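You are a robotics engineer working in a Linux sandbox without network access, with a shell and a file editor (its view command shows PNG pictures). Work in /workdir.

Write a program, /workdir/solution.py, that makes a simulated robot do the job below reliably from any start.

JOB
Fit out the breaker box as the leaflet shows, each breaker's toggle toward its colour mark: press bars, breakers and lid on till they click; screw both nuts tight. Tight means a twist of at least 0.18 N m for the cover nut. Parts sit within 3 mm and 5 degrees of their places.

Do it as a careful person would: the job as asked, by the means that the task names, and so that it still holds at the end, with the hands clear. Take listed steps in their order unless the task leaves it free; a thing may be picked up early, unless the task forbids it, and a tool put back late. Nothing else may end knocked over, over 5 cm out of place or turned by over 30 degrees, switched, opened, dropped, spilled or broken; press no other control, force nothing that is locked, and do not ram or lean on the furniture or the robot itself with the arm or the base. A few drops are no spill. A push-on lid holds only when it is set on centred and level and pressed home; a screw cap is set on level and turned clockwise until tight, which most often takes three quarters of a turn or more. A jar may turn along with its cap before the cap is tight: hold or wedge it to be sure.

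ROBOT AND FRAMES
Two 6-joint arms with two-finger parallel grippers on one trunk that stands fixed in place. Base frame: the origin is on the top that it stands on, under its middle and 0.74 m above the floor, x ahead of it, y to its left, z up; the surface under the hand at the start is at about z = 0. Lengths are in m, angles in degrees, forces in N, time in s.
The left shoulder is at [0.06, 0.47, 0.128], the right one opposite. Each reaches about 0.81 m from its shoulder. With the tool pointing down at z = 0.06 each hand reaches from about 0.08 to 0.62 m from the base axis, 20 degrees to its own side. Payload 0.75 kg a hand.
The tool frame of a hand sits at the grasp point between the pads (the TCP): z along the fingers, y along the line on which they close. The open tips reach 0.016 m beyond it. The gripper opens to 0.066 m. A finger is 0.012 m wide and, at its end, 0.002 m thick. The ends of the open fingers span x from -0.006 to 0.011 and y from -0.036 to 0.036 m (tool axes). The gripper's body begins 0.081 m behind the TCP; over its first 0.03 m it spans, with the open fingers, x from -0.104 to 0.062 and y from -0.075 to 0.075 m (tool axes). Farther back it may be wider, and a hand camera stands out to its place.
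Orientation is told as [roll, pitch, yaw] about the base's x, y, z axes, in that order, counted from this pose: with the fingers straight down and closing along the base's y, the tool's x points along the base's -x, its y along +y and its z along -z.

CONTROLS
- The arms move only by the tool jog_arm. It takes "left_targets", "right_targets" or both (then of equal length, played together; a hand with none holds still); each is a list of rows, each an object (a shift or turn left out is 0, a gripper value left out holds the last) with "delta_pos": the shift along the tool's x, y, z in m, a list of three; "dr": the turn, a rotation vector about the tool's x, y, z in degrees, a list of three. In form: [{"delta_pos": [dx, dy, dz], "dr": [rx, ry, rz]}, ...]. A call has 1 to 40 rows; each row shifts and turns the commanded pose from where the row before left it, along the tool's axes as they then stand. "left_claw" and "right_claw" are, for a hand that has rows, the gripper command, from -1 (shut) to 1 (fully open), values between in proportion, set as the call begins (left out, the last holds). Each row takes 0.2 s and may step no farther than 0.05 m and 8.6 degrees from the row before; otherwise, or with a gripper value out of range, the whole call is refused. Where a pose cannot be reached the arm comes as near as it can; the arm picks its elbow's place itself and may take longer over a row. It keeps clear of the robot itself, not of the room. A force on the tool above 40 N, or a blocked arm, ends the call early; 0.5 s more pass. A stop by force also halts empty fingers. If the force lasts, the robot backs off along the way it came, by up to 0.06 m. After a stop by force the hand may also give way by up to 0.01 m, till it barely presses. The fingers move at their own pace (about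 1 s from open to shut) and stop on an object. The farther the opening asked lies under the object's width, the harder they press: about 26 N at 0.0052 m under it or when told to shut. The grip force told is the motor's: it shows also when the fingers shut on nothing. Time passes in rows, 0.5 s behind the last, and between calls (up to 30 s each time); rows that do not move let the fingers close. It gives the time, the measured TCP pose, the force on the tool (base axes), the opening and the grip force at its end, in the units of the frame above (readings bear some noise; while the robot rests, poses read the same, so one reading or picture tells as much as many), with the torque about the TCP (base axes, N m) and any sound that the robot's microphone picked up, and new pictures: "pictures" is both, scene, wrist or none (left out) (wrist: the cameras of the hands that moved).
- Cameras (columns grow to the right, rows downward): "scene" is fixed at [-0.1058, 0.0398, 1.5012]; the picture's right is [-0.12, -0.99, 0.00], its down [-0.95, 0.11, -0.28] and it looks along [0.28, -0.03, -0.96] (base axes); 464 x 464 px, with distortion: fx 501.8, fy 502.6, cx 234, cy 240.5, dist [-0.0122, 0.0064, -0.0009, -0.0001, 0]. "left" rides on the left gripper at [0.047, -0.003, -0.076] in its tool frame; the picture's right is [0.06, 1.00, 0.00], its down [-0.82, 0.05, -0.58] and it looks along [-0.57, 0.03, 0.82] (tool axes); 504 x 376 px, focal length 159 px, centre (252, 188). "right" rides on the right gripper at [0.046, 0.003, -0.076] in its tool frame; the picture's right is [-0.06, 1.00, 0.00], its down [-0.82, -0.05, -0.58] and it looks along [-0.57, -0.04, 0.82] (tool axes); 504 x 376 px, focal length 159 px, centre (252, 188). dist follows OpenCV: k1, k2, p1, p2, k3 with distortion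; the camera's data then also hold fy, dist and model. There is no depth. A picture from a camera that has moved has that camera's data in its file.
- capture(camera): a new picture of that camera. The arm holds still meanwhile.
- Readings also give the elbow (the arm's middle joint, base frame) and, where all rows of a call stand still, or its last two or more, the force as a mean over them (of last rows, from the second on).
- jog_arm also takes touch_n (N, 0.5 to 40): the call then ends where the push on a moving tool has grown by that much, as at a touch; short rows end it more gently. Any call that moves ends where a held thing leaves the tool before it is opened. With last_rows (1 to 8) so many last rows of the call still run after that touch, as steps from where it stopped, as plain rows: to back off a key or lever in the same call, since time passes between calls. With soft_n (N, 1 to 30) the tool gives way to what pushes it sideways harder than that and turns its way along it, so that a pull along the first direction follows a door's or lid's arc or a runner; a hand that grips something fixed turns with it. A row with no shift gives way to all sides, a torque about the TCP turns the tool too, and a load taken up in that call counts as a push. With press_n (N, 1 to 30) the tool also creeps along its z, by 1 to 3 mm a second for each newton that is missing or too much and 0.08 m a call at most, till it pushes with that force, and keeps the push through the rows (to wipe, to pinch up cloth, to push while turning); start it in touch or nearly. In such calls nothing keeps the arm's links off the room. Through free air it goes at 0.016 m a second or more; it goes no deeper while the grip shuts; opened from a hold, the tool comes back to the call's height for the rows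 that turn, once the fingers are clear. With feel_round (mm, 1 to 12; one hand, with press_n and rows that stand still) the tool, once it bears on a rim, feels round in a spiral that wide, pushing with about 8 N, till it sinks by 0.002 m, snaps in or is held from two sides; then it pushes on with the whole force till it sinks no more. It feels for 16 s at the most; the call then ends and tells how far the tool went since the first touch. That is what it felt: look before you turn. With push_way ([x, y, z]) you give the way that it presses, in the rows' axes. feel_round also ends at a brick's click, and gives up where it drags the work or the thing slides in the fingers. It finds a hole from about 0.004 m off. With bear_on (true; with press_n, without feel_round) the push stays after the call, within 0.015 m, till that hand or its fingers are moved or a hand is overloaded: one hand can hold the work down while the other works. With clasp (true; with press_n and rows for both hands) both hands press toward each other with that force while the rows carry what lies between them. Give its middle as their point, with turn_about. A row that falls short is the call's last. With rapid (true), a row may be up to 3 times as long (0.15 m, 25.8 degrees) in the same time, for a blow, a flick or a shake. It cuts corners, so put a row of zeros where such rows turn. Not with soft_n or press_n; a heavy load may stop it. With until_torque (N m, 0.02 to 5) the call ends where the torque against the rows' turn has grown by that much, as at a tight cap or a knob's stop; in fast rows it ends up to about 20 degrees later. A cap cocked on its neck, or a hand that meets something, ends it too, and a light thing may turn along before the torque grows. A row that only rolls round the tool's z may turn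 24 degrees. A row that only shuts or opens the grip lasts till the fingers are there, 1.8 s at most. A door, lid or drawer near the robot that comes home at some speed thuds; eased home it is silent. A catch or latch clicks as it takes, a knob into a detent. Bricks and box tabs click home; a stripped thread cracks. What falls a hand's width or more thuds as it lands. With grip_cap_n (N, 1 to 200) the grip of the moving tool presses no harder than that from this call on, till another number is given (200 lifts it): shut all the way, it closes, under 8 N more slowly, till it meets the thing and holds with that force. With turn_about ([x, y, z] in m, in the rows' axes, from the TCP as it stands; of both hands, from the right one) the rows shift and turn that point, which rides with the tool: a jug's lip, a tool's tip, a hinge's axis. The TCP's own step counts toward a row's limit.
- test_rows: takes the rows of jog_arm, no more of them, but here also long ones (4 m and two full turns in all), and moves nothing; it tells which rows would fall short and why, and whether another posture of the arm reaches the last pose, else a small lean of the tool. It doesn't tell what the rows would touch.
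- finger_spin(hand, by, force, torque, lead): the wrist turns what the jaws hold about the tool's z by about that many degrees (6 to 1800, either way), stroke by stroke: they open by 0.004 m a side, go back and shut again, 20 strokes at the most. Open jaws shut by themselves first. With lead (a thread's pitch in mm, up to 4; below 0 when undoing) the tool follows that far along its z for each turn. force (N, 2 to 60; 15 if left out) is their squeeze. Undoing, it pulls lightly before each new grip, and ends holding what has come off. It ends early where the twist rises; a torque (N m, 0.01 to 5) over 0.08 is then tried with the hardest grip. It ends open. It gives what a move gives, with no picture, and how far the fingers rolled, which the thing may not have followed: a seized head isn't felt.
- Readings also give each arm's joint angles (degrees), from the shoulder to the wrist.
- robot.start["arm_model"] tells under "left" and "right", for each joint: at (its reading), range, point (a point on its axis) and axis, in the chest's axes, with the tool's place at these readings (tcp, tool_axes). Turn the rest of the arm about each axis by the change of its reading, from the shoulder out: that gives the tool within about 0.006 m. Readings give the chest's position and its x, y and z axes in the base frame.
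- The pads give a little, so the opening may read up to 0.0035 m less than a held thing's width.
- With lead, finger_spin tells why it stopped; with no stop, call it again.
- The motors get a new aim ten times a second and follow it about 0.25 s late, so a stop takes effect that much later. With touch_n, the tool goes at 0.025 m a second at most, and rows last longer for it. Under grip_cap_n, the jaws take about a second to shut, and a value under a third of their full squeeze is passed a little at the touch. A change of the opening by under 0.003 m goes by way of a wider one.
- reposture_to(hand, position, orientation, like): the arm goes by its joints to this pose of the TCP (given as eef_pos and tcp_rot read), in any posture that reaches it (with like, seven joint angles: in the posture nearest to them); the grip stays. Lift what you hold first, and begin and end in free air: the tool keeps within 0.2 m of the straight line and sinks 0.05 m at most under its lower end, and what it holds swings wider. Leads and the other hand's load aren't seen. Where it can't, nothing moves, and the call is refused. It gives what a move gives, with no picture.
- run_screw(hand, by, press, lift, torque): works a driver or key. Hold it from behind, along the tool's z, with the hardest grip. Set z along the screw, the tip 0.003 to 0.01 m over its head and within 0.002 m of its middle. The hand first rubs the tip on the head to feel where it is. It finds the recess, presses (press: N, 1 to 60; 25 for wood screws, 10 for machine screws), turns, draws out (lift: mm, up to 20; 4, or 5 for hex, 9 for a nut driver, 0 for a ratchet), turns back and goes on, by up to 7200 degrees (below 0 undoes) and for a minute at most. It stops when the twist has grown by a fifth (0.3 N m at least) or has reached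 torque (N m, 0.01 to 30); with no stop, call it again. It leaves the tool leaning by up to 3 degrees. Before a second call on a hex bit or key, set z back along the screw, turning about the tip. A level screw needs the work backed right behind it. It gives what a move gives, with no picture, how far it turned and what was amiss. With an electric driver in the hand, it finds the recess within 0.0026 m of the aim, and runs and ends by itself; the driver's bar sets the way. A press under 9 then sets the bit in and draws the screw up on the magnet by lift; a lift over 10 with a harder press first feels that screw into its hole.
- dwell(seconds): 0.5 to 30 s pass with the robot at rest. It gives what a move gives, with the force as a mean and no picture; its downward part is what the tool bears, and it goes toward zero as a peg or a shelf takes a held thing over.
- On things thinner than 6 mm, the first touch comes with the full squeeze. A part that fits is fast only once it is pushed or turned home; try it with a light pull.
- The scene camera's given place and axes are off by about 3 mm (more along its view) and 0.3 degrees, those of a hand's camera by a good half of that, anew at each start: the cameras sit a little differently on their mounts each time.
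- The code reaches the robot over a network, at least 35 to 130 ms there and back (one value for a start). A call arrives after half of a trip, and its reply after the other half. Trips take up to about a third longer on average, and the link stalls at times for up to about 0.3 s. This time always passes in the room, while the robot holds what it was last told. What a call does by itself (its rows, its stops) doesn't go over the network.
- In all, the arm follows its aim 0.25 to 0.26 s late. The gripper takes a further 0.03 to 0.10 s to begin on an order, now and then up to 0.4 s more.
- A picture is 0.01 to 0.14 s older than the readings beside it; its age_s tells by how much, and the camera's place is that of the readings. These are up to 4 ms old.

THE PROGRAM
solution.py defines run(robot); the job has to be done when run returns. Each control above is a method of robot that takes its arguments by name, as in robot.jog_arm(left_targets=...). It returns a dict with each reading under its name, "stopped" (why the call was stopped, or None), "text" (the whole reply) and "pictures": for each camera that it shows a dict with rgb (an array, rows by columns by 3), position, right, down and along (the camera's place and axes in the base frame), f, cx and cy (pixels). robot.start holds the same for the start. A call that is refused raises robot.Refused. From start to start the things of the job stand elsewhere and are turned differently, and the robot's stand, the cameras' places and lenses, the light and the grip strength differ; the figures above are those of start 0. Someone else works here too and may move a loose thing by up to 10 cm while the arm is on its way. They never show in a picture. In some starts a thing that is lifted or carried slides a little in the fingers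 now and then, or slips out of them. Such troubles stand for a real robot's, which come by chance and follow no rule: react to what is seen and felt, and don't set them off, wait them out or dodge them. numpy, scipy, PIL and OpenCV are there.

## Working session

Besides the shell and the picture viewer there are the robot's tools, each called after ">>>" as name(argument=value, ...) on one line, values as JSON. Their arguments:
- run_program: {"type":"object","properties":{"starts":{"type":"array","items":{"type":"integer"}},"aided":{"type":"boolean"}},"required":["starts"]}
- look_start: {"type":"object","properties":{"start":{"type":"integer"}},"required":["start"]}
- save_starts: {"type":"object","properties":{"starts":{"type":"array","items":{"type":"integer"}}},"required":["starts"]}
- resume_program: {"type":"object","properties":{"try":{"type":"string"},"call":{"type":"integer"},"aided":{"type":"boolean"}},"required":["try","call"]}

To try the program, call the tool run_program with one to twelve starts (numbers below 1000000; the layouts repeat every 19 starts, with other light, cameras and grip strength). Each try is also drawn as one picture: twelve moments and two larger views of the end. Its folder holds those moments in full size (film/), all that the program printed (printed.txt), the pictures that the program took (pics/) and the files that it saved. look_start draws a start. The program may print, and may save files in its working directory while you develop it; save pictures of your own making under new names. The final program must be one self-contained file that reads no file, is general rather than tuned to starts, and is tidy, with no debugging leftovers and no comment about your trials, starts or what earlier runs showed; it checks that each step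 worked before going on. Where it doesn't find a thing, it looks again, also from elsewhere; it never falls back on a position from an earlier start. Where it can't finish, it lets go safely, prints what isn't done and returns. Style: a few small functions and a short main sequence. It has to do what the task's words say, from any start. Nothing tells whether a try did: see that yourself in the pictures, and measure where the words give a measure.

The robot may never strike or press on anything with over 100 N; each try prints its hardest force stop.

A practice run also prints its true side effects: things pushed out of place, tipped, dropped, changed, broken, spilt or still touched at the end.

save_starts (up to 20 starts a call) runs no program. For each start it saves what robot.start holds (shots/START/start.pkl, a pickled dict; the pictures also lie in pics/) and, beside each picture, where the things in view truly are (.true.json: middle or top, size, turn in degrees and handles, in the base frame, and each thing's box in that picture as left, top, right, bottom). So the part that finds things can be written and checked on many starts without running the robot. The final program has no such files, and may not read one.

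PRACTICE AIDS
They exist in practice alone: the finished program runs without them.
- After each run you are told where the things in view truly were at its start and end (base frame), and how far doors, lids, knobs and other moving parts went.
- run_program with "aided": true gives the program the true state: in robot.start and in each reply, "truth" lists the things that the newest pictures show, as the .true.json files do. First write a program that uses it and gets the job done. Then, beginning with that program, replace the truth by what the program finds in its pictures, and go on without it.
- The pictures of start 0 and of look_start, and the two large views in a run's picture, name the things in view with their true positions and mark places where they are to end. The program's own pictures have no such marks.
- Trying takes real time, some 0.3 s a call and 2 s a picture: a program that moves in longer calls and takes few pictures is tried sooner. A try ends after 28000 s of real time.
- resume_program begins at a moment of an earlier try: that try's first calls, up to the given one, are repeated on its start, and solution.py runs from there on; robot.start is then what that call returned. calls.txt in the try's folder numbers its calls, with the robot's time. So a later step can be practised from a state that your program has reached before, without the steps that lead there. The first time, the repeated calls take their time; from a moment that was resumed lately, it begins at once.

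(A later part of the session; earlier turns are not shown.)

```bash
cd /workdir && cat src/g_bench.py src/d_shapes.py
```

```text
# ---------------------------------------------------------------- what is known of the table, and looking about

HEADROOM = Shape(block(900, 900, (0, 82), WOOD))  # as high as any loose part, wherever it may have been put
COARSE_TO_FINE = ((28, 3.0), (12, 2.0), (5, 1.0), (2, 1.0))
FINE = COARSE_TO_FINE[2:]


def parking_pose(arm):
    return shift(0.29, 0.44 * arm.side, 0.17) @ DOWN


def best_fit(view, shape, guesses, prior, others=()):
    return max((Fit(view, [(shape, HERE)], T, prior, others) for T in guesses), key=lambda fit: fit.score)


def resting(shape, T):
    """T shifted so that the body lies on the origin."""
    corners = place(T, shape.edges.reshape(-1, 3))
    x, y, _ = (corners.min(0) + corners.max(0)) / 2
    return shift(-x, -y, -min(corners[:, 2].min(), 0)) @ T


def period(kind, rest):
    """The yaw after which a part that lies as rest says looks the same again."""
    return kind.turns[1] if rest is HERE and len(kind.turns) > 1 else 360


def either_way(kind, T):
    """The poses that are easily mistaken for each other."""
    if kind in (*BARS, NUT) and abs(T[2, 2]) < 0.5:
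        middle = shift(z=kind.shape.high[2] / 2)
        return [T, nudged(T @ middle, np.r_[0, 0, 0, np.pi * UP]) @ inv(middle)]
    if kind in BARS:
        return [T @ shift(y=k * SCREW_PITCH * MM) for k in (0, -1, 1)]
    return [T, T @ turn(z=180)] if len(kind.turns) == 1 else [T]


def identify(views, masks, kind, guess, others):
    """Check a guess in the pictures that show it best; gives a merit and the pose."""
    points = place(guess, kind.points[::3])[None]
    ranks = np.argsort([-clearness(view, points, mask).mean() for view, mask in zip(views, masks)])
    views, prior = [views[k] for k in ranks[:4]], spread((4, 4, 3), 5)
    fits = [best_fit(view, kind.shape, either_way(kind, guess), prior, others) for view in views[:2]]
    best = max(fits, key=lambda fit: fit.score)
    if best.score < 0.15:
        return 0.0, guess
    if apart(guess, best.pose)[0] > 5 * MM or apart(guess, best.pose)[1] > 5:
        fits = [max(fit, best_fit(view, kind.shape, [best.pose], prior, others), key=lambda fit: fit.score) for view, fit in zip(views, fits)]
        best = max(fits, key=lambda fit: fit.score)
    fits += [best_fit(view, kind.shape, [best.pose], spread(2, 2), others) for view in views[2:]]
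    scores = np.array([fit.score for fit in fits])
    hues = {alike: np.average([hue_error(view, alike.shape, fit.pose, others) for view, fit in zip(views, fits)], weights=scores)
            for alike in next((group for group in LOOK_ALIKES if kind in group), [kind])}
    return (np.sort(scores)[1:].mean() - hues[kind]) * (hues[kind] == min(hues.values())), best.pose


class Bench:
    def __init__(self, robot):
        self.robot, self.sounds, self.things, self.fixed = robot, [], [], []
        self.arms = [Arm(robot, name, self.sounds) for name in ("left", "right")]
        self.box, self.busy, self.surveys, self.miscount = None, None, 0, 0
        self.spilt = False  # whether a part may have fallen into the box or onto it

    def bodies(self, without=None):
        for arm in self.arms:
            if arm.load:
                arm.load.pose = arm.tool() @ arm.hold
        return self.fixed + [(thing.kind.shape, thing.pose) for thing in self.things if thing is not without]

    def obstacles(self, without=None):
        return self.bodies(without) + [(TABLE_TOP, HERE)]

    def loose(self, kind):
        return [thing for thing in self.things if thing.kind is kind and not thing.step]

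    def missing(self, kind):
        return sum(step.kind is kind for step in STEPS) - sum(thing.kind is kind for thing in self.things)

    def at_box(self, T, margin):
        return bool((np.abs((inv(self.box) @ T)[:2, 3]) < BOX.high[:2] + margin).all())

    def clicks(self, since):
        """The sounds of latches since then: a snap as one takes, a pop as one lets go."""
        return re.findall("snap|pop", " ".join(self.sounds[since:]))

    def open_latches(self):
        """How many of the parts that have been put in are not held by their latches."""
        fitted = sum(bool(thing.step and thing.kind.button) for thing in self.things)
        return fitted - self.clicks(0).count("snap") + self.clicks(0).count("pop") - self.miscount

    # -- getting about

    def route(self, arm, T):
        """Up, across at the least height that leaves room, and down to T."""
        points = hand_points(arm.gap, FULL_GAP)
        if arm.load:
            points = np.r_[points, place(arm.hold, arm.load.kind.points)]
        here, obstacles, most = arm.tool(), self.bodies(arm.load) + [(HEADROOM, HERE)], -np.inf
        for height in np.arange(0.12, 0.27, 0.012):
            way = arm.crossing(*(raised(P, max(0.0, height - P[2, 3])) for P in (here, T)))
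            room = min(clearance(arm_points(arm, arm.within_reach(P), points), obstacles) for P in way)
            if room > most + MM:
                most, across = room, way
            if most > 0.018:
                break
        poses = line(here, across[0], 0.025, 7) + across + line(across[-1], T, 0.025, 7)
        return [arm.within_reach(P) for P in poses[:-1]] + [T]

    def go(self, arm, T, gap=None):
        """Take one arm to T, once the other one is out of the way."""
        if self.busy is not arm:
            self.park()
        self.busy = arm
        arm.follow(self.route(arm, T), gap=gap)

    def park(self):
        if self.busy:
            self.go(self.busy, parking_pose(self.busy))
        self.busy = None

    # -- finding the box and the parts

    def find_box(self):
        for reach in (0.0, 0.05):
            for arm in self.arms:
                arm.move(shift(reach, 0, 0.03) @ parking_pose(arm), gap=FULL_GAP)
            view = View(self.robot.capture(camera="scene")["pictures"]["scene"])
            guesses = [T @ turn(z=yaw) for T in likely_poses([view], [view.hidden], BOX, shift(z=BOARD_TOP), 360, 3) for yaw in (0, 180)]
            box = best_fit(view, BOX, guesses, spread((6, 6, 0.1), (0.01, 0.01, 2)))
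            if box.score > 0.25:
                break
        else:
            raise Mishap("the box is not to be seen")
        self.box, floor = box.pose, raised(box.pose, -BOARD_TOP)
        guesses = [floor @ shift(0.263, y) for y in np.arange(-0.14, 0.15, 0.02)]
        leaflet = best_fit(view, LEAFLET, guesses, spread((8, 12, 0.1), (0.01, 0.01, 2)))
        self.fixed = [(BOX, self.box), (BOARD, self.box), (BRACKETS, self.box), (HOLDER, self.box @ shift(0.195)),
                      (LEAFLET, leaflet.pose), (WALLS, shift(*floor[:2, 3])), (STAND, HERE),
                      *((ARM_BASE, shift(*arm.shoulder[:2])) for arm in self.arms)]

    def sight_box(self, arm, view):
        """Correct the arm's errors by where its picture shows the box and what is fitted in it."""
        marks = [(BOX, self.box)] + [(thing.kind.shape, thing.pose) for thing in self.things if thing.step]
        others = [body for body in self.bodies() if not any(body[1] is T and body[0] is shape for shape, T in marks)]
        origin = shift(*arm.tool()[:3, 3])
        rates, marks = arm.sight_rates(origin), [(shape, inv(origin) @ T) for shape, T in marks]
        for slid, enough in ((0.4, 0.3), (8.0, 0.4)):
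            doubt = arm.doubt + np.diag(slid * SLIDING) ** 2
            prior = rates @ doubt @ rates.T
            vague = np.trace(prior[:3, :3]) > (5 * MM) ** 2 or np.trace(prior[3:, 3:]) > np.radians(1.2) ** 2
            fit = Fit(view, marks, origin, prior, others, COARSE_TO_FINE if vague else FINE)
            if fit.score > enough:
                arm.doubt = doubt
                arm.learn(rates, step_between(origin, fit.pose), fit.cov)
                arm.aim(view)
                return True
        return False

    def calibrate(self, arm):
        """Look at the box from several sides, and so learn the arm's errors."""
        seen = 0
        for yaw, pitch, roll in ((0, 0, 10), (90, 20, 0), (-80, -25, 0), (0, 25, 20), (45, 0, 0), (-40, 10, 10), (0, 0, 0)):
            T = turn(z=-yaw * arm.side) @ turn(x=-roll * arm.side) @ turn(y=-pitch) @ DOWN @ shift(-0.025, 0, -0.11)
            self.go(arm, arm.within_reach(raised(self.box, 0.01) @ T))
            seen += self.sight_box(arm, arm.look())
            if seen == 4:
                return
        raise Mishap(f"the {arm.name} hand's camera does not find the box")

    def survey(self, near):
        """Pictures of the whole table, or of the part near a point; each survey looks from other places."""
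        views, (farther, inward) = [], np.array([(0, 0), (0.04, 0.055), (0.08, 0.025)][self.surveys % 3])
        self.surveys += 1
        for arm in sorted(self.arms, key=lambda arm: arm is not self.busy):
            for row, y in enumerate(self.box[1, 3] + arm.side * (np.arange(0.015, 0.57, 0.11) - inward)):
                for x in (0.24 + farther, 0.47 - farther / 2)[::(-1) ** row]:
                    if near is None or (np.hypot(x - near[0], y - near[1]) < 0.24 and arm.side * (near[1] - self.box[1, 3]) > -0.1):
                        self.go(arm, arm.within_reach(shift(x, y, 0.15) @ turn(z=-90 * arm.side) @ DOWN), FULL_GAP)
                        views.append(arm.look())
        return views

    def accept(self, views, kind, guesses):
        """Add the best of the guesses that the pictures bear out, as many as are missing."""
        others, masks = self.bodies(), self.masks(views)
        for merit, T in sorted((identify(views, masks, kind, T, others) for T in guesses), key=lambda found: -found[0]):
            taken = any(thing.overlaps(kind, T) for thing in self.things if not (thing.step and thing.kind is COVER))
            if merit > (0.12 if kind in BARS else 0.27) and self.missing(kind) and not taken:
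                sunk = clearance(place(T, kind.points), [(BOARD, self.box), (TABLE_TOP, HERE)], 0.0)
                self.things.append(Thing(kind, raised(T, -sunk)))

    def masks(self, views):
        beneath = (BOARD, HOLDER) + (BOX, COVER.shape) * self.spilt
        return [silhouettes(view, [body for body in self.bodies() if body[0] not in beneath]) for view in views]

    def search(self, views):
        """Add what is missing and can be made out; gives the most likely places of what still is not."""
        covered = any(thing.step and thing.kind is COVER for thing in self.things)
        hunches, levels = [], [0.7 * BOARD_TOP] + [0.08 if covered else 0.02] * self.spilt
        for kind, rest in [(kind, HERE) for kind in KINDS] + [(kind, kind.fallen) for kind in KINDS]:
            if self.missing(kind) and rest is not None:
                guesses = [T for level in levels for T in likely_poses(
                    views, self.masks(views), kind.shape, raised(resting(kind.shape, rest), level), period(kind, rest), self.missing(kind) + 7)]
                self.accept(views, kind, guesses)
                hunches += [(kind, T) for T in guesses[:self.missing(kind) + 1]]
        return [T for kind, T in hunches if self.missing(kind)]

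    def close_ups(self, T):
        """Pictures of a place from two sides, as far as there is room for that."""
        ways = [(arm, arm.within_reach(shift(*T[:2, 3], 0.135) @ turn(z=yaw) @ DOWN @ shift(0.04)))
                for arm in self.arms for yaw in range(0, 360, 45)]
        costs = [stance_cost(arm, P, hand_points(FULL_GAP), self.obstacles(), 0.0) + (arm is not self.busy) for arm, P in ways]
        for k in np.argsort(costs)[:2]:
            if costs[k] < 4:
                self.go(*ways[k], FULL_GAP)
                yield ways[k][0].look()

    def take_stock(self, near=None):
        """Find the loose parts anew, at first only those near a point; look on while any is missing."""
        views = []
        for _ in range(2 if near is None else 3):
            views += self.survey(near)
            for thing in list(self.things):
                if not thing.step and (near is None or np.linalg.norm(thing.pose[:2, 3] - near[:2]) < 0.1):
                    self.things.remove(thing)
                    self.accept(views, thing.kind, [thing.pose])
            for hunch in self.search(views)[:5]:
                views += self.close_ups(hunch)
            self.search(views)
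            if not any(map(self.missing, KINDS)):
                return
            near = None

    def free_spots(self, thing, rest):
        """Poses, at a few roomy places on the board, in which the thing can be set down lying as rest says."""
        kind, others = thing.kind, [body for body in self.bodies(thing) if body[0] is not BOARD]
        grid = [self.box @ shift(x, y) for x in np.arange(-0.08, 0.19, 0.02) for y in np.arange(-0.4, 0.41, 0.02)]
        room = [clearance(place(T, np.outer([0.005, 0.02, 0.06], UP)), others, 0.06) - 0.04 * apart(T, self.box)[0] for T in grid]
        places = []
        for k in np.argsort(room)[::-1]:
            if len(places) < 7 and all(apart(grid[k], T)[0] > 0.09 for T in places):
                places.append(grid[k])
        for T, yaw in itertools.product(places, range(0, period(kind, rest), 30)):
            spot = T @ turn(z=yaw) @ resting(kind.shape, rest)
            on_board = place(inv(self.box) @ spot, kind.points)[:, :2]
            if (on_board > BOARD.low[:2]).all() and (on_board < BOARD.high[:2]).all() \
                    and clearance(place(spot, kind.points), others) > 0.012:
                yield spot


# ---------------------------------------------------------------- the things, in mm (x ahead, y left, as fitted)

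PITCH, RAIL_SEAT, COVER_SEAT, STUD_Y = 18.2, 7.4, 13.5, 125.0
MARKS = (BLUE, RED, YELLOW, YELLOW, BLUE, RED, YELLOW)  # from the main block on
SCREW_PITCH = 10.4  # along a terminal bar
BOARD_TOP = 9 * MM


def box_shape():
    inner = (130, 128, 125)
    solids = [block(84, 144, (0, 4), GREY), *fence(0, 0, 85, 145, 3, (0, 13.5), WHITE, inner),
              block(17.7, 91, (4, 12), STEEL)]
    for slot, colour in enumerate((LABEL, LABEL) + MARKS):
        solids.append(block((-26, -50), around((4 - slot) * PITCH, 8), (4, 4.1), colour))
    for s in (-1, 1):
        solids += [rod(0, s * STUD_Y, 7, (4, 67.6), GREY), rod(0, s * STUD_Y, 2.5, (67.6, 86), GREY),
                   block(20, (s * 82.4, s * 90), (4, 29.2), DARK), *fence(-68, s * 50, 9, 31, 2.8, (4, 9), WHITE, inner),
                   block(around(-68, 6.2), around(s * 50, 28.2), (4, 4.1), DARK)]
    return Shape(*solids)


def breaker_shape(colour, poles=(0,)):
    wide = 8.75 + max(poles)
    solids = [block(45, wide, (4.7, 43.7), WHITE), block(22.4, wide, (43.7, 65.5), colour),
              block((17.9, 45), wide, (0, 4.7), WHITE), block((-17.9, -45), wide, (0, 4.7), WHITE),
              block((-16, -1), wide - 2, (65.5, 65.6), BLACK), block((-14.6, -8.3), wide - 3.35, (65.5, 73.3), BLACK)]
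    if len(poles) == 1:
        solids.append(block((8.5, 17.8), 7.8, (65.5, 65.6), LABEL))
    for y in poles:
        solids.append(block(around(40, 1.45), around(y, 4.7), (43.7, 43.8), BLACK))
        for x in (-34, 30):
            solids += [rod(x, y, 4, (43.7, 43.8), DARK), rod(x, y, 3, (43.7, 43.9), GREY)]
    return Shape(*solids)


def bar_shape(colour, sides):
    screws = [rod(0, k * SCREW_PITCH, 2.5, (22.5, 23.4), GREY) for k in range(-2, 3)]
    screws += [block(0.35, around(k * SCREW_PITCH, 2.5), (23.4, 23.5), BLACK) for k in range(-2, 3)]
    return Shape(block(5.8, 27.8, (0, 15.5), colour, sides), block(4.1, 26, (15.5, 22.5), BRASS, (140, 100, 35)), *screws)


def cover_shape():
    solids = [*fence(0, 0, 26.2, 86, 3.2, (54.6, 72.6), WHITE), *fence(0, 0, 85, 145, 3, (0, 54.6), WHITE)]
    for s in (-1, 1):
        solids += [block((s * 26.2, s * 85), 145, (54.6, 57.6), WHITE), block(26.2, (s * 86, s * 145), (54.6, 57.6), WHITE),
                   rod(0, s * STUD_Y, 3.3, (57.6, 57.7), DARK)]
        solids += [block(around(s * (51.1 + 6 * k), 1), 60, (57.6, 57.7), DARK) for k in range(4)]
    return Shape(*solids)


def lid_shape():
    frame = fence(0, 0, 29.3, 89, 2.9, (0, 7.2), (90, 90, 92))
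    for wall in frame:
        wall.colours[2:] = BLACK
    return Shape(*frame, block(5.8, 19.8, (9, 22.6), (105, 105, 107), BLACK))


def comb_shape():
    return Shape(block(3, 81, (10.1, 25), ORANGE))


def nut_shape():
    return Shape(rod(0, 0, 12.4, (0, 17.8), (55, 55, 55)), rod(0, 0, 5.3, (17.8, 17.9), (200, 150, 55)),
                 rod(0, 0, 3.2, (17.8, 18), BLACK))


BOX = box_shape()
BOARD = Shape(block((-120, 240), 450, (-9, 0), MAT))
BRACKETS = Shape(*(block((i * x, i * 91.5), (j * y, j * 151.5), (0, 13), WOOD)
                   for i in (-1, 1) for j in (-1, 1) for x, y in ((85.5, 119.5), (59.5, 145.5))))
TABLE_TOP = Shape(block(900, 900, (-50, 0), WOOD))
HOLDER = Shape(block(8.8, 75.3, (0, 10.8), (125, 95, 65)))
LEAFLET = Shape(block((0, 300), 210, (-2, 0), LABEL, frame=turn(y=-60)),
                Solid([(0, 0), (280, 0), (150, 257)], -209, 209, GREY, frame=turn(x=90)))
WALLS = Shape(block((465, 600), 800, (0, 900), GREY), *(block((-500, 600), (s * 668, s * 800), (0, 900), GREY) for s in (-1, 1)))
STAND = Shape(rod(0, 0, 45, (0, 40), GREY), rod(0, 0, 22, (0, 600), DARK))
ARM_BASE = Shape(rod(0, 0, 108, (0, 15), BLACK), rod(0, 0, 62, (0, 165), BLACK))
```

```bash
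cd /workdir && cat hooks.py lg.py ov.sh dev.py; ls runs runs/022*
```

```text
# ---- dev hooks
import pickle,time,traceback,os,sys
np.set_printoptions(suppress=True,linewidth=250,precision=2)
_L=open('log.txt','a',buffering=1);_S=dict(n=0,clock=0.,depth=0,truth=[],looks=[],bench=None,pic=0,t0=time.process_time())
def log(*a):
    _L.write('[%d %.0f] '%(_S['n'],_S['clock'])+' '*_S['depth']+' '.join(map(str,a))+'\n')
_print=print
def print(*a): log('PRINT',*a);_print('[%d]'%_S['n'],*a)
_NAMES={'earth terminal bar':BARS[0],'neutral terminal bar':BARS[1],'main breaker block':MAIN,'twenty amp breaker':BREAKERS[BLUE],'ten amp breaker':BREAKERS[RED],'sixteen amp breaker':BREAKERS[YELLOW],'busbar comb':COMB,'breaker box cover':COVER,'cover nut':NUT,'window lid':LID}
def _f(s): return '%s %s'%((s[:3]*1e3).round(1),np.degrees(s[3:]).round(1))
def _p(T): return '%s yaw %.1f tilt %.1f'%((T[:3,3]*1e3).round(1),heading(T),np.degrees(np.arccos(np.clip(abs(T[2,2]),0,1))))
def _tr(th):
    c=place(th.pose,[0,0,th.kind.shape.high[2]/2]);L=[t for t in _S['truth'] if _NAMES.get(t['name']) is th.kind]
    if not L: return ''
    t=min(L,key=lambda t:np.linalg.norm(c-t['centre']));return '| true-est %s yaw %.0f tilt %.0f'%(((t['centre']-c)*1e3).round(1),(t['yaw']+90+180)%360-180,t['tilt'])
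def _snap(b):
    sh={id(v):k for k,v in globals().items() if isinstance(v,Shape)}
    return dict(sounds=list(b.sounds),miscount=b.miscount,box=b.box,surveys=b.surveys,busy=b.busy and b.busy.name,fixed=[(sh[id(s)],T) for s,T in b.fixed],
      things=[{**t.__dict__,'kind':KINDS.index(t.kind),'step':t.step and STEPS.index(t.step)} for t in b.things],
      arms=[{**{k:v for k,v in a.__dict__.items() if k not in('robot','sounds','reply')},'load':a.load and b.things.index(a.load)} for a in b.arms],n=_S['n'],clock=_S['clock'])
def _restore(b,d):
    b.sounds[:]=d.get('sounds',['snap']*sum(t['step'] is not None and KINDS[t['kind']].button is not None for t in d['things']));b.miscount=d.get('miscount',0);b.box,b.surveys=d['box'],d['surveys'];b.fixed=[(globals()[k],T) for k,T in d['fixed']];b.things=[]
    for t in d['things']:
        th=Thing(KINDS[t['kind']],t['pose']);th.__dict__.update({**t,'kind':th.kind,'step':None if t['step'] is None else STEPS[t['step']]});b.things.append(th)
    for a,s in zip(b.arms,d['arms']): a.__dict__.update({**s,'load':None if s['load'] is None else b.things[s['load']]})
    b.busy=next((a for a in b.arms if a.name==d['busy']),None)
class _Proxy:
    def __init__(s,r): s.r=r;s.start=r.start;s.Refused=r.Refused
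    def __getattr__(s,name):
        def call(**k):
            if _S['clock']>_S.get('cap',2000) or _S['clock']-_S.get('tstep',0)>500: raise RuntimeError('dev cap')
            _S['n']+=1;r=getattr(s.r,name)(**k);_S['clock']=r.get('clock',_S['clock'])
            if r.get('truth'): _S['truth']=r['truth']
            if name=='capture': _S['pic']+=1
            else:
                h='left' if 'left_targets' in k or k.get('hand')=='left' else 'right'
                log('.',name[:3],h[0],len(k.get(h+'_targets',[])),{a:b for a,b in k.items() if 'targets' not in a} or '',(np.array(r[h+'_eef_pos'])*1e3).round(1),'F',np.array(r[h+'_ft_force']).round(0),'Tz',r[h+'_torque'][2],'gap %.1f'%(r[h+'_finger_gap']*1e3),*(['HEARD',r['heard']] if r.get('heard') else []),*(['STOPPED',r['stopped']] if r.get('stopped') else []))
            return r
        return call
def _wrap(owner,name,pre=None,post=None):
    f=owner[name] if isinstance(owner,dict) else getattr(owner,name)
    def g(*a,**k):
        if pre is not False: log('>',name,pre(*a,**k) if pre else '')
        _S['depth']+=1;t=time.process_time()
        try: r=f(*a,**k)
        except Mishap as e: log('!!',name,e);raise
        finally: _S['depth']-=1
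        if post: log('<',name,post(r,*a,**k),'cpu %.1f'%(time.process_time()-t))
        return r
    if isinstance(owner,dict): owner[name]=g
    else: setattr(owner,name,g)
_fi=Fit.__init__
def _fit(s,*a,**k): _fi(s,*a,**k);_S['fit']=s
Fit.__init__=_fit
_bi=Bench.__init__
def _binit(s,*a): _bi(s,*a);_S['bench']=s
Bench.__init__=_binit
_look=Arm.look
def _lk(s):
    v=_look(s);_S['looks'].append(dict(_snap(_S['bench']),pic=_S['pic'],arm=s.name,pose=v.pose,truth=_S['truth']));log('look pic',_S['pic'],s.name,_p(s.tool()));return v
Arm.look=_lk
_G=globals();_M=[]
_jog=Arm.jog
def _jg(s,commands,touching=False,**k):
    m=dict(n=_S['n']+1,arm=s.name,q0=s.q,play0=s.play,strain0=s.strain,cmd=np.array([joints_for(s.shoulder,c) for c in commands[-3:]]),rows=len(commands),touch=touching,load=s.load and s.load.kind.name,goal=_S.pop('goal',None),by=sys._getframe(2).f_code.co_name)
    try: return _jog(s,commands,touching,**k)
    finally: m['q1']=s.q;m['stop']=s.reply['stopped'];_M.append(m)
Arm.jog=_jg
_ca=Arm.commands_along
def _cal(s,poses,pushes): _S['goal']=s.joints(poses[-1]);return _ca(s,poses,pushes)
Arm.commands_along=_cal
def _stock(r,b,*a): return 'missing %s\n'%[k.name for k in KINDS if b.missing(k)]+'\n'.join('      STOCK %s %s %s'%(t.kind.name,_p(t.pose),_tr(t)) for t in b.things if not t.step)
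_idf=identify
def identify(v,m,kind,g,o):
    r=_idf(v,m,kind,g,o)
    if r[0]>.1: log('ident',kind.name,'%.2f'%r[0],_p(r[1]))
    return r
_wrap(Bench,'find_box',None,lambda r,b:_p(b.box))
_wrap(Bench,'calibrate',None,lambda r,b,a:'')
_sb=Bench.sight_box
def _sight(b,arm,view):
    T=arm.tool();r=_sb(b,arm,view);log('sight',r,'%.2f n%d'%(_S['fit'].score,_S['fit'].count),_f(step_between(T,arm.tool())));return r
Bench.sight_box=_sight
_wrap(Bench,'take_stock',lambda b,near=None:near,_stock)
_wrap(Bench,'search',False,lambda r,b,v:[k.name for k in KINDS if b.missing(k)])
_wrap(Arm,'settle',False,lambda r,a,T,*x,**k:'%s %s'%(r,_f(step_between(T,a.tool()))))
_wrap(_G,'plan',False,lambda m,*a:'%s %s cost %.1f lean %.0f w %.0f final %s from %s to %s'%(m.thing.kind.name,m.arm.name,m.cost,np.degrees(np.arccos(-m.grip.tool[2,2])),m.grip.width*1e3,m.final,_p(m.start),_p(m.end)))
_rf=refit
def refit(b,v,th,prior):
    T=th.pose;r=_rf(b,v,th,prior);log('refit',th.kind.name,'%.2f (%.2f)'%(r,_S['fit'].score),_f(step_between(T,th.pose)),_tr(th));return r
_wrap(_G,'check_hold',False,lambda r,b,a,v,m:'m%.2f slid %.1f far %.2f %s'%(m,r*1e3,_S['fit'].score,(b.bodies(),_tr(a.load))[1]))
_wrap(_G,'pick_up',None,lambda r,*a:r)
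_wrap(_G,'sink',False,lambda r,b,a,aim,*x:'h %.1f off %s'%(r*1e3,_f(step_between(aim,a.tool()@a.hold))))
_wrap(_G,'insert',None,lambda r,*a:r)
_wrap(_G,'look_at_seat',None,lambda T,b,a,th,*x,**k:'%.2f %s %s'%(_S['fit'].score,_f(step_between(th.pose,T)),_tr(th)))
_wrap(_G,'twist',False,lambda r,*a:r)
for _k in('set_down','let_go','take_aim','get_clear','screw_down'): _wrap(_G,_k)
_wrap(_G,'press',lambda b,t,p:'%s y%.0f push %d'%(t.kind.name,t.step.seat[1,3]*1e3,p))
_ds=do_step
def do_step(b,step):
    k=STEPS.index(step);_S['tstep']=_S['clock'];log('==== STEP',k,step.kind.name,'open',b.open_latches(),'cpu %.0f'%(time.process_time()-_S['t0']));pickle.dump(_snap(b),open('ck%d.pkl'%k,'wb'));_ds(b,step)
_run=run
def run(robot):
    try:
        if os.path.exists('/workdir/resume.txt'):
            f,*rest=open('/workdir/resume.txt').read().split();d=pickle.load(open(f,'rb'));k=int(f.split('ck')[-1][:-4]);_S['n']=d['n']
            Bench.find_box=lambda b:_restore(b,d);Bench.calibrate=lambda b,a:None;ts=Bench.take_stock
            def once(b,*a): Bench.take_stock=ts
            Bench.take_stock=once;ds=_G['do_step'];last=int(rest[0]) if rest else 99
            _G['do_step']=lambda b,s:ds(b,s) if k<=STEPS.index(s)<=last else None
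        _run(_Proxy(robot));log('==== END cpu %.0f'%(time.process_time()-_S['t0']))
    except Exception:
        log('CRASH',traceback.format_exc());_print(traceback.format_exc()[-600:])
    finally: pickle.dump(_S['looks'],open('looks.pkl','wb'));pickle.dump(_M,open('moves.pkl','wb'))
import sys,re
run,a,b=sys.argv[1],int(sys.argv[2]),int(sys.argv[3]);keep=sys.argv[4] if len(sys.argv)>4 else '';drop=sys.argv[5] if len(sys.argv)>5 else '$^'
n=0
for l in open(f'runs/{run}/log.txt'):
    m=re.match(r'\[(\d+) ',l)
    if m: n=int(m.group(1))
    if a<=n<=b and re.search(keep,l) and not re.search(drop,l):
        l=re.sub(r' cpu 0\.\d','',l.rstrip());l=re.sub(r"'grip_cap_n'",'cap',l);l=re.sub(r"'(left|right)_claw': (-?\d\.\d\d?)\d*",r'claw \2',l);l=re.sub(r' +',' ',l).replace('[ ','[').replace(' ]',']').replace('. jog ','').replace('. ',' ').replace('.]',']')
        print(l[:200])
python3 lg.py $1 ${2:-0} ${3:-9999} 'STEP|PRINT|HEARD|> press|plan|END' | sed -e 's/ F \[.*HEARD/ /' -e 's/ from .*//' -e 's/==== //' -e 's/\] \(l\|r\) [0-9]* .*\]  /] /' | cut -c1-75 | paste -sd'|' | sed 's/|\(\[[0-9 ]*\] STEP\)/\n\1/g'
import pickle,json,time,glob,sys,os
exec(open('/workdir/core.py').read())
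from PIL import Image
np.set_printoptions(suppress=True,linewidth=200,precision=2)
NAMES={'earth terminal bar':BARS[0],'neutral terminal bar':BARS[1],'main breaker block':MAIN,'twenty amp breaker':BREAKERS[BLUE],'ten amp breaker':BREAKERS[RED],'sixteen amp breaker':BREAKERS[YELLOW],'busbar comb':COMB,'breaker box cover':COVER,'cover nut':NUT,'window lid':LID}
def fmt(s): return '%s %s'%((s[:3]*1e3).round(1),np.degrees(s[3:]).round(1))
def tpose(t):
    k=NAMES[t['name']];R=turn(z=t['yaw']+90)
    if t['tilt']>60: R=R@k.fallen@(turn(z=180) if k is MAIN else HERE)
    return shift(*t['centre'])@R@shift(z=-t['size'][2]/2)
def asview(d):
    v=View.__new__(View);v.__dict__.update(d);v.rgb=v.rgb.astype(np.float32);v.hidden=v.hidden.astype(np.float32);return v
def pack(v):
    d=dict(v.__dict__);d['rgb']=d['rgb'].astype(np.uint8);d['hidden']=d['hidden'].astype(np.uint8);return d
_s=open('/workdir/dv.py').read();exec(_s[_s.index('def overlay'):_s.index('def relocate')])
class Fake:
    def __init__(s,n): s.start=pickle.load(open(f'/workdir/shots/{n}/start.pkl','rb'))
def fixed_for(b,box,leaf=0.):
    b.box=box;floor=raised(box,-BOARD_TOP)
    b.fixed=[(BOX,box),(BOARD,box),(HOLDER,box@shift(.195)),(LEAFLET,floor@shift(.263,leaf)),(BRACKETS,box),(WALLS,shift(*floor[:2,3])),(STAND,HERE),*((ARM_BASE,shift(*a.shoulder[:2])) for a in b.arms)]
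def truth_of(n):
    T=[t for c in('scene','left','right') for t in json.load(open(f'/workdir/shots/{n}/pics/000_{c}.true.json'))['things']]
    for f in glob.glob(f'/workdir/runs/015_start{n}/survey.pkl'): T+=pickle.load(open(f,'rb'))['truth']
    out=[]
    for t in T:
        if not any(o['name']==t['name'] and np.linalg.norm(np.subtract(o['centre'],t['centre']))<.01 for o in out): out.append(t)
    return out
_h=open('/workdir/hooks.py').read();exec(_h[_h.index('def _restore'):_h.index('class _Proxy')])
def look_of(run,pic):
    """bench, arm, view as they were at that picture of a run folder"""
    run=run if '/' in run else 'runs/'+run
    d=next(l for l in pickle.load(open(run+'/looks.pkl','rb')) if l['pic']==pic)
    f=[f for f in sorted(glob.glob(run+'/pics/*.png'),key=lambda f:int(os.path.basename(f).split('_')[0])) if not os.path.basename(f).startswith('000')][pic-1]
    b=Bench(Fake(0));_restore(b,d);a=next(a for a in b.arms if a.name==d['arm']);assert a.name in f,f
    j=json.load(open(f[:-4]+'.json'));j['rgb']=np.array(Image.open(f).convert('RGB'));b.truth=d['truth'];b.file=f
    return b,a,a.aim(View(j))
def state_of(run,k):
    b=Bench(Fake(0));_restore(b,pickle.load(open(f'runs/{run}/ck{k}.pkl','rb')));return b
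runs:
002_start17
003_start11
004_start0
005_start0
006_start0
007_start0
008_start2
009_start2
010_start0
011_start0
011_start1
011_start2
011_start3
012_start0
012_start1
012_start2
012_start3
012_start4
012_start5
013_start0
013_start1
013_start2
013_start3
013_start4
013_start5
014_start0
014_start1
014_start2
014_start3
014_start4
014_start5
015_start0
015_start1
015_start12
015_start13
015_start17
015_start18
015_start2
015_start3
015_start4
015_start5
015_start7
015_start9
016_start0
016_start1
017_start0
017_start1
018_start19
018_start21
019_start24
019_start28
019_start31
019_start36
020_start20
020_start25
020_start28
020_start36
021_start20
021_start25
021_start29
021_start30
022_start20
022_start27
022_start33
022_start34

runs/022_start20:
calls.txt
ck0.pkl
ck1.pkl
ck10.pkl
ck11.pkl
ck12.pkl
ck13.pkl
ck14.pkl
ck2.pkl
ck3.pkl
ck4.pkl
ck5.pkl
ck6.pkl
ck7.pkl
ck8.pkl
ck9.pkl
film
film.png
log.txt
looks.pkl
moves.pkl
pics
printed.txt
solution.py

runs/022_start27:
calls.txt
ck0.pkl
ck1.pkl
ck10.pkl
ck11.pkl
ck12.pkl
ck13.pkl
ck14.pkl
ck2.pkl
ck3.pkl
ck4.pkl
ck5.pkl
ck6.pkl
ck7.pkl
ck8.pkl
ck9.pkl
film
film.png
log.txt
looks.pkl
moves.pkl
pics
printed.txt
solution.py

runs/022_start33:
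calls.txt
ck0.pkl
ck1.pkl
ck10.pkl
ck2.pkl
ck3.pkl
ck4.pkl
ck5.pkl
ck6.pkl
ck7.pkl
ck8.pkl
ck9.pkl
film
film.png
log.txt
looks.pkl
moves.pkl
pics
printed.txt
solution.py

runs/022_start34:
calls.txt
ck0.pkl
ck1.pkl
film
film.png
log.txt
looks.pkl
moves.pkl
pics
printed.txt
solution.py
```

```bash
cd /workdir && python3 lg.py 022_start34 125 232 | cut -c1-190
```

```text
[125 249] r 5 [244.2 30.2 40.4] F [2 4 11] Tz 0.02 gap 10.9
[126 251] r 4 [244.2 30.4 40.3] F [-5 -13 11] Tz 0.0 gap 10.9
[127 252] r 3 [244.1 30.5 40.2] F [2 4 25] Tz 0.04 gap 10.9
[127 252] < sink h 2.4 off [-0.7 0.4 -0.2] [0.1 0 0.1]
[128 253] r 2 [244.4 30.3 40.4] F [-2 -7 3] Tz 0.01 gap 10.9
[129 254] r 3 [245.1 29.9 47.8] F [2 0 -5] Tz -0.03 gap 10.9
[129 254] > take_aim
[130 254] look pic 48 right [246.7 29.3 44.2] yaw -89.7 tilt 0.2
[130 254] sight True 0.55 n899 [-0.2 -0.1 0.2] [0 -0 0]
[130 254] < check_hold m0.07 slid 0.0 far 0.32 | true-est [0.7 0.1 1.6] yaw -180 tilt 0
[131 256] r 1 [245 30.7 49.1] F [-3 -10 -1] Tz 0.02 gap 10.9
[132 256] r 1 [243.9 31.2 46.1] F [0 -0 2] Tz 0.02 gap 10.9
[133 257] r 1 [244.5 30.6 45.3] F [1 2 2] Tz -0.01 gap 10.9
[134 258] r 1 [244.9 29.3 44.4] F [1 3 1] Tz -0.04 gap 10.9
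[135 259] r 1 [246.4 30.9 47] F [-4 -9 -2] Tz 0.0 gap 10.9
[135 259] < settle False [1.4 0.8 1] [0.1 -0 0]
[136 261] r 6 [245 30.9 41.7] F [3 2 11] Tz 0.01 gap 10.9
[137 262] r 4 [244.7 30.8 40.2] F [-4 -10 12] Tz 0.01 gap 10.9
[138 263] r 3 [244.9 30.7 40.2] F [3 10 11] Tz -0.02 gap 10.9
[138 263] < sink h 2.4 off [-0.2 0.6 0.1] [0.1 -0 -0]
[139 264] r 1 [244.9 30.7 40.3] F [2 4 7] Tz 0.01 gap 10.9
[140 266] r 3 [245.5 29.5 47.9] F [0 -0 -5] Tz 0.01 gap 10.9
[141 266] r 1 [245.3 30.1 51] F [-3 -8 0] Tz 0.03 gap 10.9
[142 267] r 1 [246.2 30.7 47.7] F [-4 -10 0] Tz -0.03 gap 10.9
[143 268] r 1 [245.8 30.1 45.5] F [-0 1 2] Tz 0.0 gap 10.9
[143 268] < settle True [-0.1 0 -0.4] [-0.4 0.1 -0]
[144 270] r 6 [244.9 29.7 40.2] F [2 6 14] Tz 0.0 gap 10.9
[145 271] r 4 [244.8 29.7 40.1] F [-4 -3 16] Tz 0.07 gap 10.9
[146 272] r 3 [244.8 29.8 40] F [-4 -8 18] Tz 0.06 gap 10.9
[146 272] < sink h 2.4 off [-1.2 -0.4 0] [-0.2 0.1 0.2]
[146 272] > let_go
[147 274] r 3 {claw -0.48} [245.2 28.8 36.6] F [-4 -5 18] Tz 0.14 gap 18.5
[148 276] r 6 [245.8 26.3 65] F [2 4 -8] Tz -0.04 gap 18.5
[148 276] < insert None cpu 1.2
[148 276] > press earth bar y50 push 0
[149 281] r 22 [290 -436.4 171.3] F [7 -0 -3] Tz 0.0 gap 18.2
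[150 285] l 16 {claw 0.0} [250.7 125.9 79] F [0 -1 3] Tz 0.01 gap 32.7
[151 285] look pic 49 left [252.5 128.4 78.2] yaw -179.7 tilt 0.5
[151 285] sight False 0.02 n1425 [0 0 0] [0 0 0]
[152 287] l 3 {claw -1.0} [247.8 124.2 67.9] F [1 -1 3] Tz -0.01 gap 0.0
[153 288] l 1 [248 122.9 67.5] F [-3 4 0] Tz 0.02 gap 0.0
[153 288] < settle True [-0.5 0.3 0.2] [0 -0.1 -0]
[154 289] l 2 [247.7 122 58.9] F [1 -2 4] Tz -0.03 gap 0.0
[155 291] l 6 [245.5 126.1 43.4] F [-3 3 0] Tz 0.01 gap 0.0
[156 292] l 2 [245.4 126.3 42.8] F [-1 2 2] Tz 0.03 gap 0.0
[157 294] l 6 [247.7 122.5 64.5] F [2 -6 -3] Tz 0.02 gap 0.0
[158 295] l 3 [247.9 122.1 79.3] F [-0 -1 -4] Tz 0.0 gap 0.0
[158 295] > press neutral bar y-50 push 0
[159 297] l 9 {claw 0.0} [249.2 23.3 82.5] F [1 -0 3] Tz -0.02 gap 33.0
[160 297] look pic 50 left [251.4 25.7 81.5] yaw -179.9 tilt 0.4
[160 297] sight False 0.02 n1166 [0 0 0] [0 0 0]
[161 299] l 3 {claw -1.0} [248.2 23.3 68.9] F [1 -2 4] Tz -0.05 gap 0.0
[161 299] < settle True [-0.4 0.6 1.5] [0.1 0.2 0]
[162 300] l 3 [248.5 22.4 58.5] F [1 -1 3] Tz -0.02 gap 0.0
[163 303] l 8 [246.3 25.8 38.3] F [-1 4 1] Tz -0.03 gap 0.0
[164 304] l 2 [246.3 25.8 38.2] F [-2 4 1] Tz -0.05 gap 0.0
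[165 306] l 7 [247.2 21.9 66.7] F [4 -8 -1] Tz -0.01 gap 0.0
[166 307] l 2 [246.6 23.7 78.9] F [0 -1 -4] Tz -0.01 gap 0.0
[166 307] > press earth bar y50 push 4
[167 309] l 9 {claw 0.0} [248.7 122.8 84.1] F [1 -0 2] Tz 0.02 gap 33.0
[168 309] look pic 51 left [250.5 125.3 83.2] yaw -179.9 tilt 0.2
[168 309] sight False 0.02 n1233 [0 0 0] [0 0 0]
[169 311] l 4 {claw -1.0} [249.3 123.2 69.7] F [1 -1 3] Tz 0.02 gap 0.0
[170 312] l 1 [248.3 122.8 67.7] F [1 -0 3] Tz 0.02 gap 0.0
[170 312] < settle True [-0.2 0.2 0.4] [-0.2 -0 0.1]
[171 313] l 2 [248.5 122.6 58.4] F [0 -1 2] Tz 0.02 gap 0.0
[172 315] l 6 [246.5 125.6 45.2] F [1 0 2] Tz 0.02 gap 0.0
[173 316] l 3 [245.9 126.2 41.3] F [-1 1 2] Tz -0.02 gap 0.0
[174 318] l 6 [248.2 122.5 64.3] F [3 -5 -2] Tz 0.01 gap 0.0
[175 319] l 3 [248.2 122.2 80.1] F [-0 0 -6] Tz -0.01 gap 0.0
[175 319] > press neutral bar y-50 push 4
[176 322] l 9 {claw 0.0} [247.6 22.4 82.5] F [1 -1 3] Tz -0.03 gap 33.0
[177 322] look pic 52 left [249.8 24.8 81.5] yaw 180.0 tilt 0.1
[177 322] sight False 0.02 n1150 [0 0 0] [0 0 0]
[178 324] l 3 {claw -1.0} [247 22.2 70.5] F [0 -2 2] Tz 0.02 gap 0.0
[179 324] l 1 [248.4 22.5 68.9] F [0 -1 3] Tz 0.02 gap 0.0
[179 324] < settle True [-0.2 -0.2 1.5] [-0.1 0.1 -0.1]
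[180 326] l 3 [248.8 23.2 59.5] F [0 -2 4] Tz 0.02 gap 0.0
[181 328] l 7 [247.7 27.2 41.5] F [-2 4 1] Tz -0.01 gap 0.0
[182 329] l 4 [247.3 28.6 35.6] F [-2 3 1] Tz 0.03 gap 0.0
[183 331] l 8 [249 24.1 65.2] F [2 -5 -2] Tz -0.02 gap 0.0
[184 333] l 3 [249.5 22.8 80.7] F [1 1 -4] Tz -0.04 gap 0.0
[184 333] > press earth bar y50 push 8
[185 335] l 9 {claw 0.0} [248.1 123.8 82.5] F [-0 -1 3] Tz -0.02 gap 33.0
[186 335] look pic 53 left [249.9 126.3 81.6] yaw -179.8 tilt 0.2
[186 335] sight False 0.02 n1229 [0 0 0] [0 0 0]
[187 337] l 3 {claw -1.0} [247.7 124.5 69.5] F [2 -1 3] Tz 0.04 gap 0.0
[188 338] l 1 [248.6 122.8 67] F [-1 3 0] Tz -0.01 gap 0.0
[188 338] < settle True [0.1 0.2 -0.3] [0.2 0.2 -0]
[189 339] l 2 [248.1 123.7 58.6] F [-0 -1 4] Tz -0.04 gap 0.0
[190 341] l 6 [246.7 126.4 44.6] F [0 0 2] Tz 0.01 gap 0.0
[191 342] l 3 [245.5 128.1 38.8] F [-1 3 0] Tz -0.02 gap 0.0
[192 344] l 6 [247.7 124.2 63.8] F [3 -4 -2] Tz -0.01 gap 0.0
[193 345] l 3 [247.2 122.5 80.6] F [-0 0 -3] Tz 0.03 gap 0.0
[193 345] > press neutral bar y-50 push 8
[194 347] l 9 {claw 0.0} [248.8 24.1 82.6] F [1 -1 2] Tz 0.01 gap 33.0
[195 347] look pic 54 left [251 26.5 81.6] yaw 180.0 tilt 0.1
[195 347] sight False 0.03 n1160 [0 0 0] [0 0 0]
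[196 349] l 3 {claw -1.0} [248.9 22.4 70] F [1 -2 4] Tz -0.02 gap 0.0
[197 350] l 1 [248.4 23.3 65.8] F [1 -0 3] Tz 0.0 gap 0.0
[197 350] < settle True [-0.2 0.6 -1.5] [0.5 0.4 0]
[198 351] l 2 [248.3 22.6 58.5] F [2 -1 3] Tz -0.02 gap 0.0
[199 353] l 8 [246.5 26.3 38.9] F [0 0 2] Tz -0.02 gap 0.0
[200 355] l 4 [245.7 28.3 30.4] F [-0 2 2] Tz -0.04 gap 0.0
[201 357] l 8 [246.9 23.5 61.5] F [1 -2 -4] Tz 0.0 gap 0.0
[202 358] l 3 [247 22.3 82.3] F [-1 -0 -4] Tz -0.03 gap 0.0
[203 360] l 6 {claw 1.0} [243.9 23.1 89.7] F [0 -1 3] Tz 0.0 gap 66.0
[203 360] > look_at_seat
[204 360] look pic 55 left [246.2 25.5 88.7] yaw -179.9 tilt 0.2
[204 360] sight False 0.05 n1157 [0 0 0] [0 0 0]
[205 363] l 10 [251.7 17 99.3] F [0 -3 3] Tz 0.0 gap 66.0
[206 363] look pic 56 left [254 19.4 98.3] yaw 140.0 tilt 0.1
[206 363] sight False 0.02 n1609 [0 0 0] [0 0 0]
[207 366] l 9 [253.1 7.7 108] F [2 -2 3] Tz 0.01 gap 66.0
[208 366] look pic 57 left [255.4 10.1 107] yaw 99.8 tilt 0.2
[208 366] sight False 0.02 n964 [0 0 0] [0 0 0]
[209 369] l 9 [260.2 1.5 112.8] F [1 -2 2] Tz -0.02 gap 66.0
[209 369] !! look_at_seat the neutral bar does not sit in its place
[209 369] PRINT Mishap: the neutral bar does not sit in its place.
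[209 369] > get_clear
[210 371] l 3 {claw 1.0} [260.1 1.6 111.9] F [1 -2 4] Tz -0.04 gap 66.0
[211 372] l 6 [261.1 2.4 167.5] F [-4 10 -3] Tz -0.01 gap 66.0
[211 372] > take_stock [0.26 0 0.11]
[212 375] l 11 {claw 1.0} [277.9 32.8 149.8] F [5 -11 2] Tz -0.01 gap 66.0
[213 375] look pic 58 left [280 35.3 148.9] yaw 90.0 tilt 0.1
[214 378] l 9 {claw 1.0} [450.6 33 150.7] F [-10 11 -5] Tz 0.03 gap 66.0
[215 378] look pic 59 left [451 35.4 148.9] yaw 89.6 tilt 10.6
[216 380] l 7 {claw 1.0} [449.9 143.4 148.2] F [8 -8 0] Tz 0.02 gap 66.0
[217 380] look pic 60 left [449.8 146 147.2] yaw 89.9 tilt 0.3
[218 383] l 9 {claw 1.0} [279.3 142.7 149.2] F [5 -6 1] Tz 0.0 gap 66.0
[219 383] look pic 61 left [281 145.4 148.4] yaw 90.1 tilt 0.3
[220 386] l 16 [291 437.2 167.6] F [7 -1 1] Tz -0.04 gap 66.0
[221 397] r 24 {claw 1.0} [280.8 110.4 144.7] F [-6 -16 -8] Tz -0.01 gap 57.4
[222 397] look pic 62 right [281.4 111.8 141.5] yaw -88.5 tilt 20.7
[223 399] r 9 {claw 1.0} [454.3 111.6 148.2] F [-10 -14 -6] Tz -0.03 gap 57.4
[224 399] look pic 63 right [452.2 114.4 144.5] yaw -81.7 tilt 43.0
[225 401] r 7 {claw 1.0} [454.3 44.2 97.7] F [1 2 3] Tz 0.01 gap 60.1 STOPPED stopped in row 7 (right hand): the force on the tool passed its limit at 40 N (the readings are from after the s
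[225 401] !! take_stock stopped in row 7 (right hand): the force on the tool passed its limit at 40 N (the readings are from after the stop); the commanded pose is now the measured one
[225 401] PRINT Mishap: stopped in row 7 (right hand): the force on the tool passed its limit at 40 N (the readings are from after the stop); the commanded pose is now the measured one.
[225 401] > get_clear
[226 403] r 3 {claw 1.0} [454.3 46.2 97.8] F [5 7 2] Tz -0.02 gap 66.0
[227 405] r 6 [454.5 45.1 163.1] F [6 8 1] Tz -0.03 gap 66.0
[227 405] > take_stock [0.45 0.05 0.09]
[228 407] r 8 {claw 1.0} [318.9 84.7 159.8] F [7 16 3] Tz 0.02 gap 66.0
[229 407] look pic 64 right [319.6 85.9 156.5] yaw -88.9 tilt 19.8
[230 409] r 7 {claw 1.0} [429.6 84.4 162] F [-9 -12 -3] Tz 0.0 gap 66.0
[231 409] look pic 65 right [428.8 86.4 158.3] yaw -85.1 tilt 33.7
[232 411] r 7 {claw 1.0} [428.3 -25.4 152.6] F [8 8 1] Tz -0.03 gap 66.0
```

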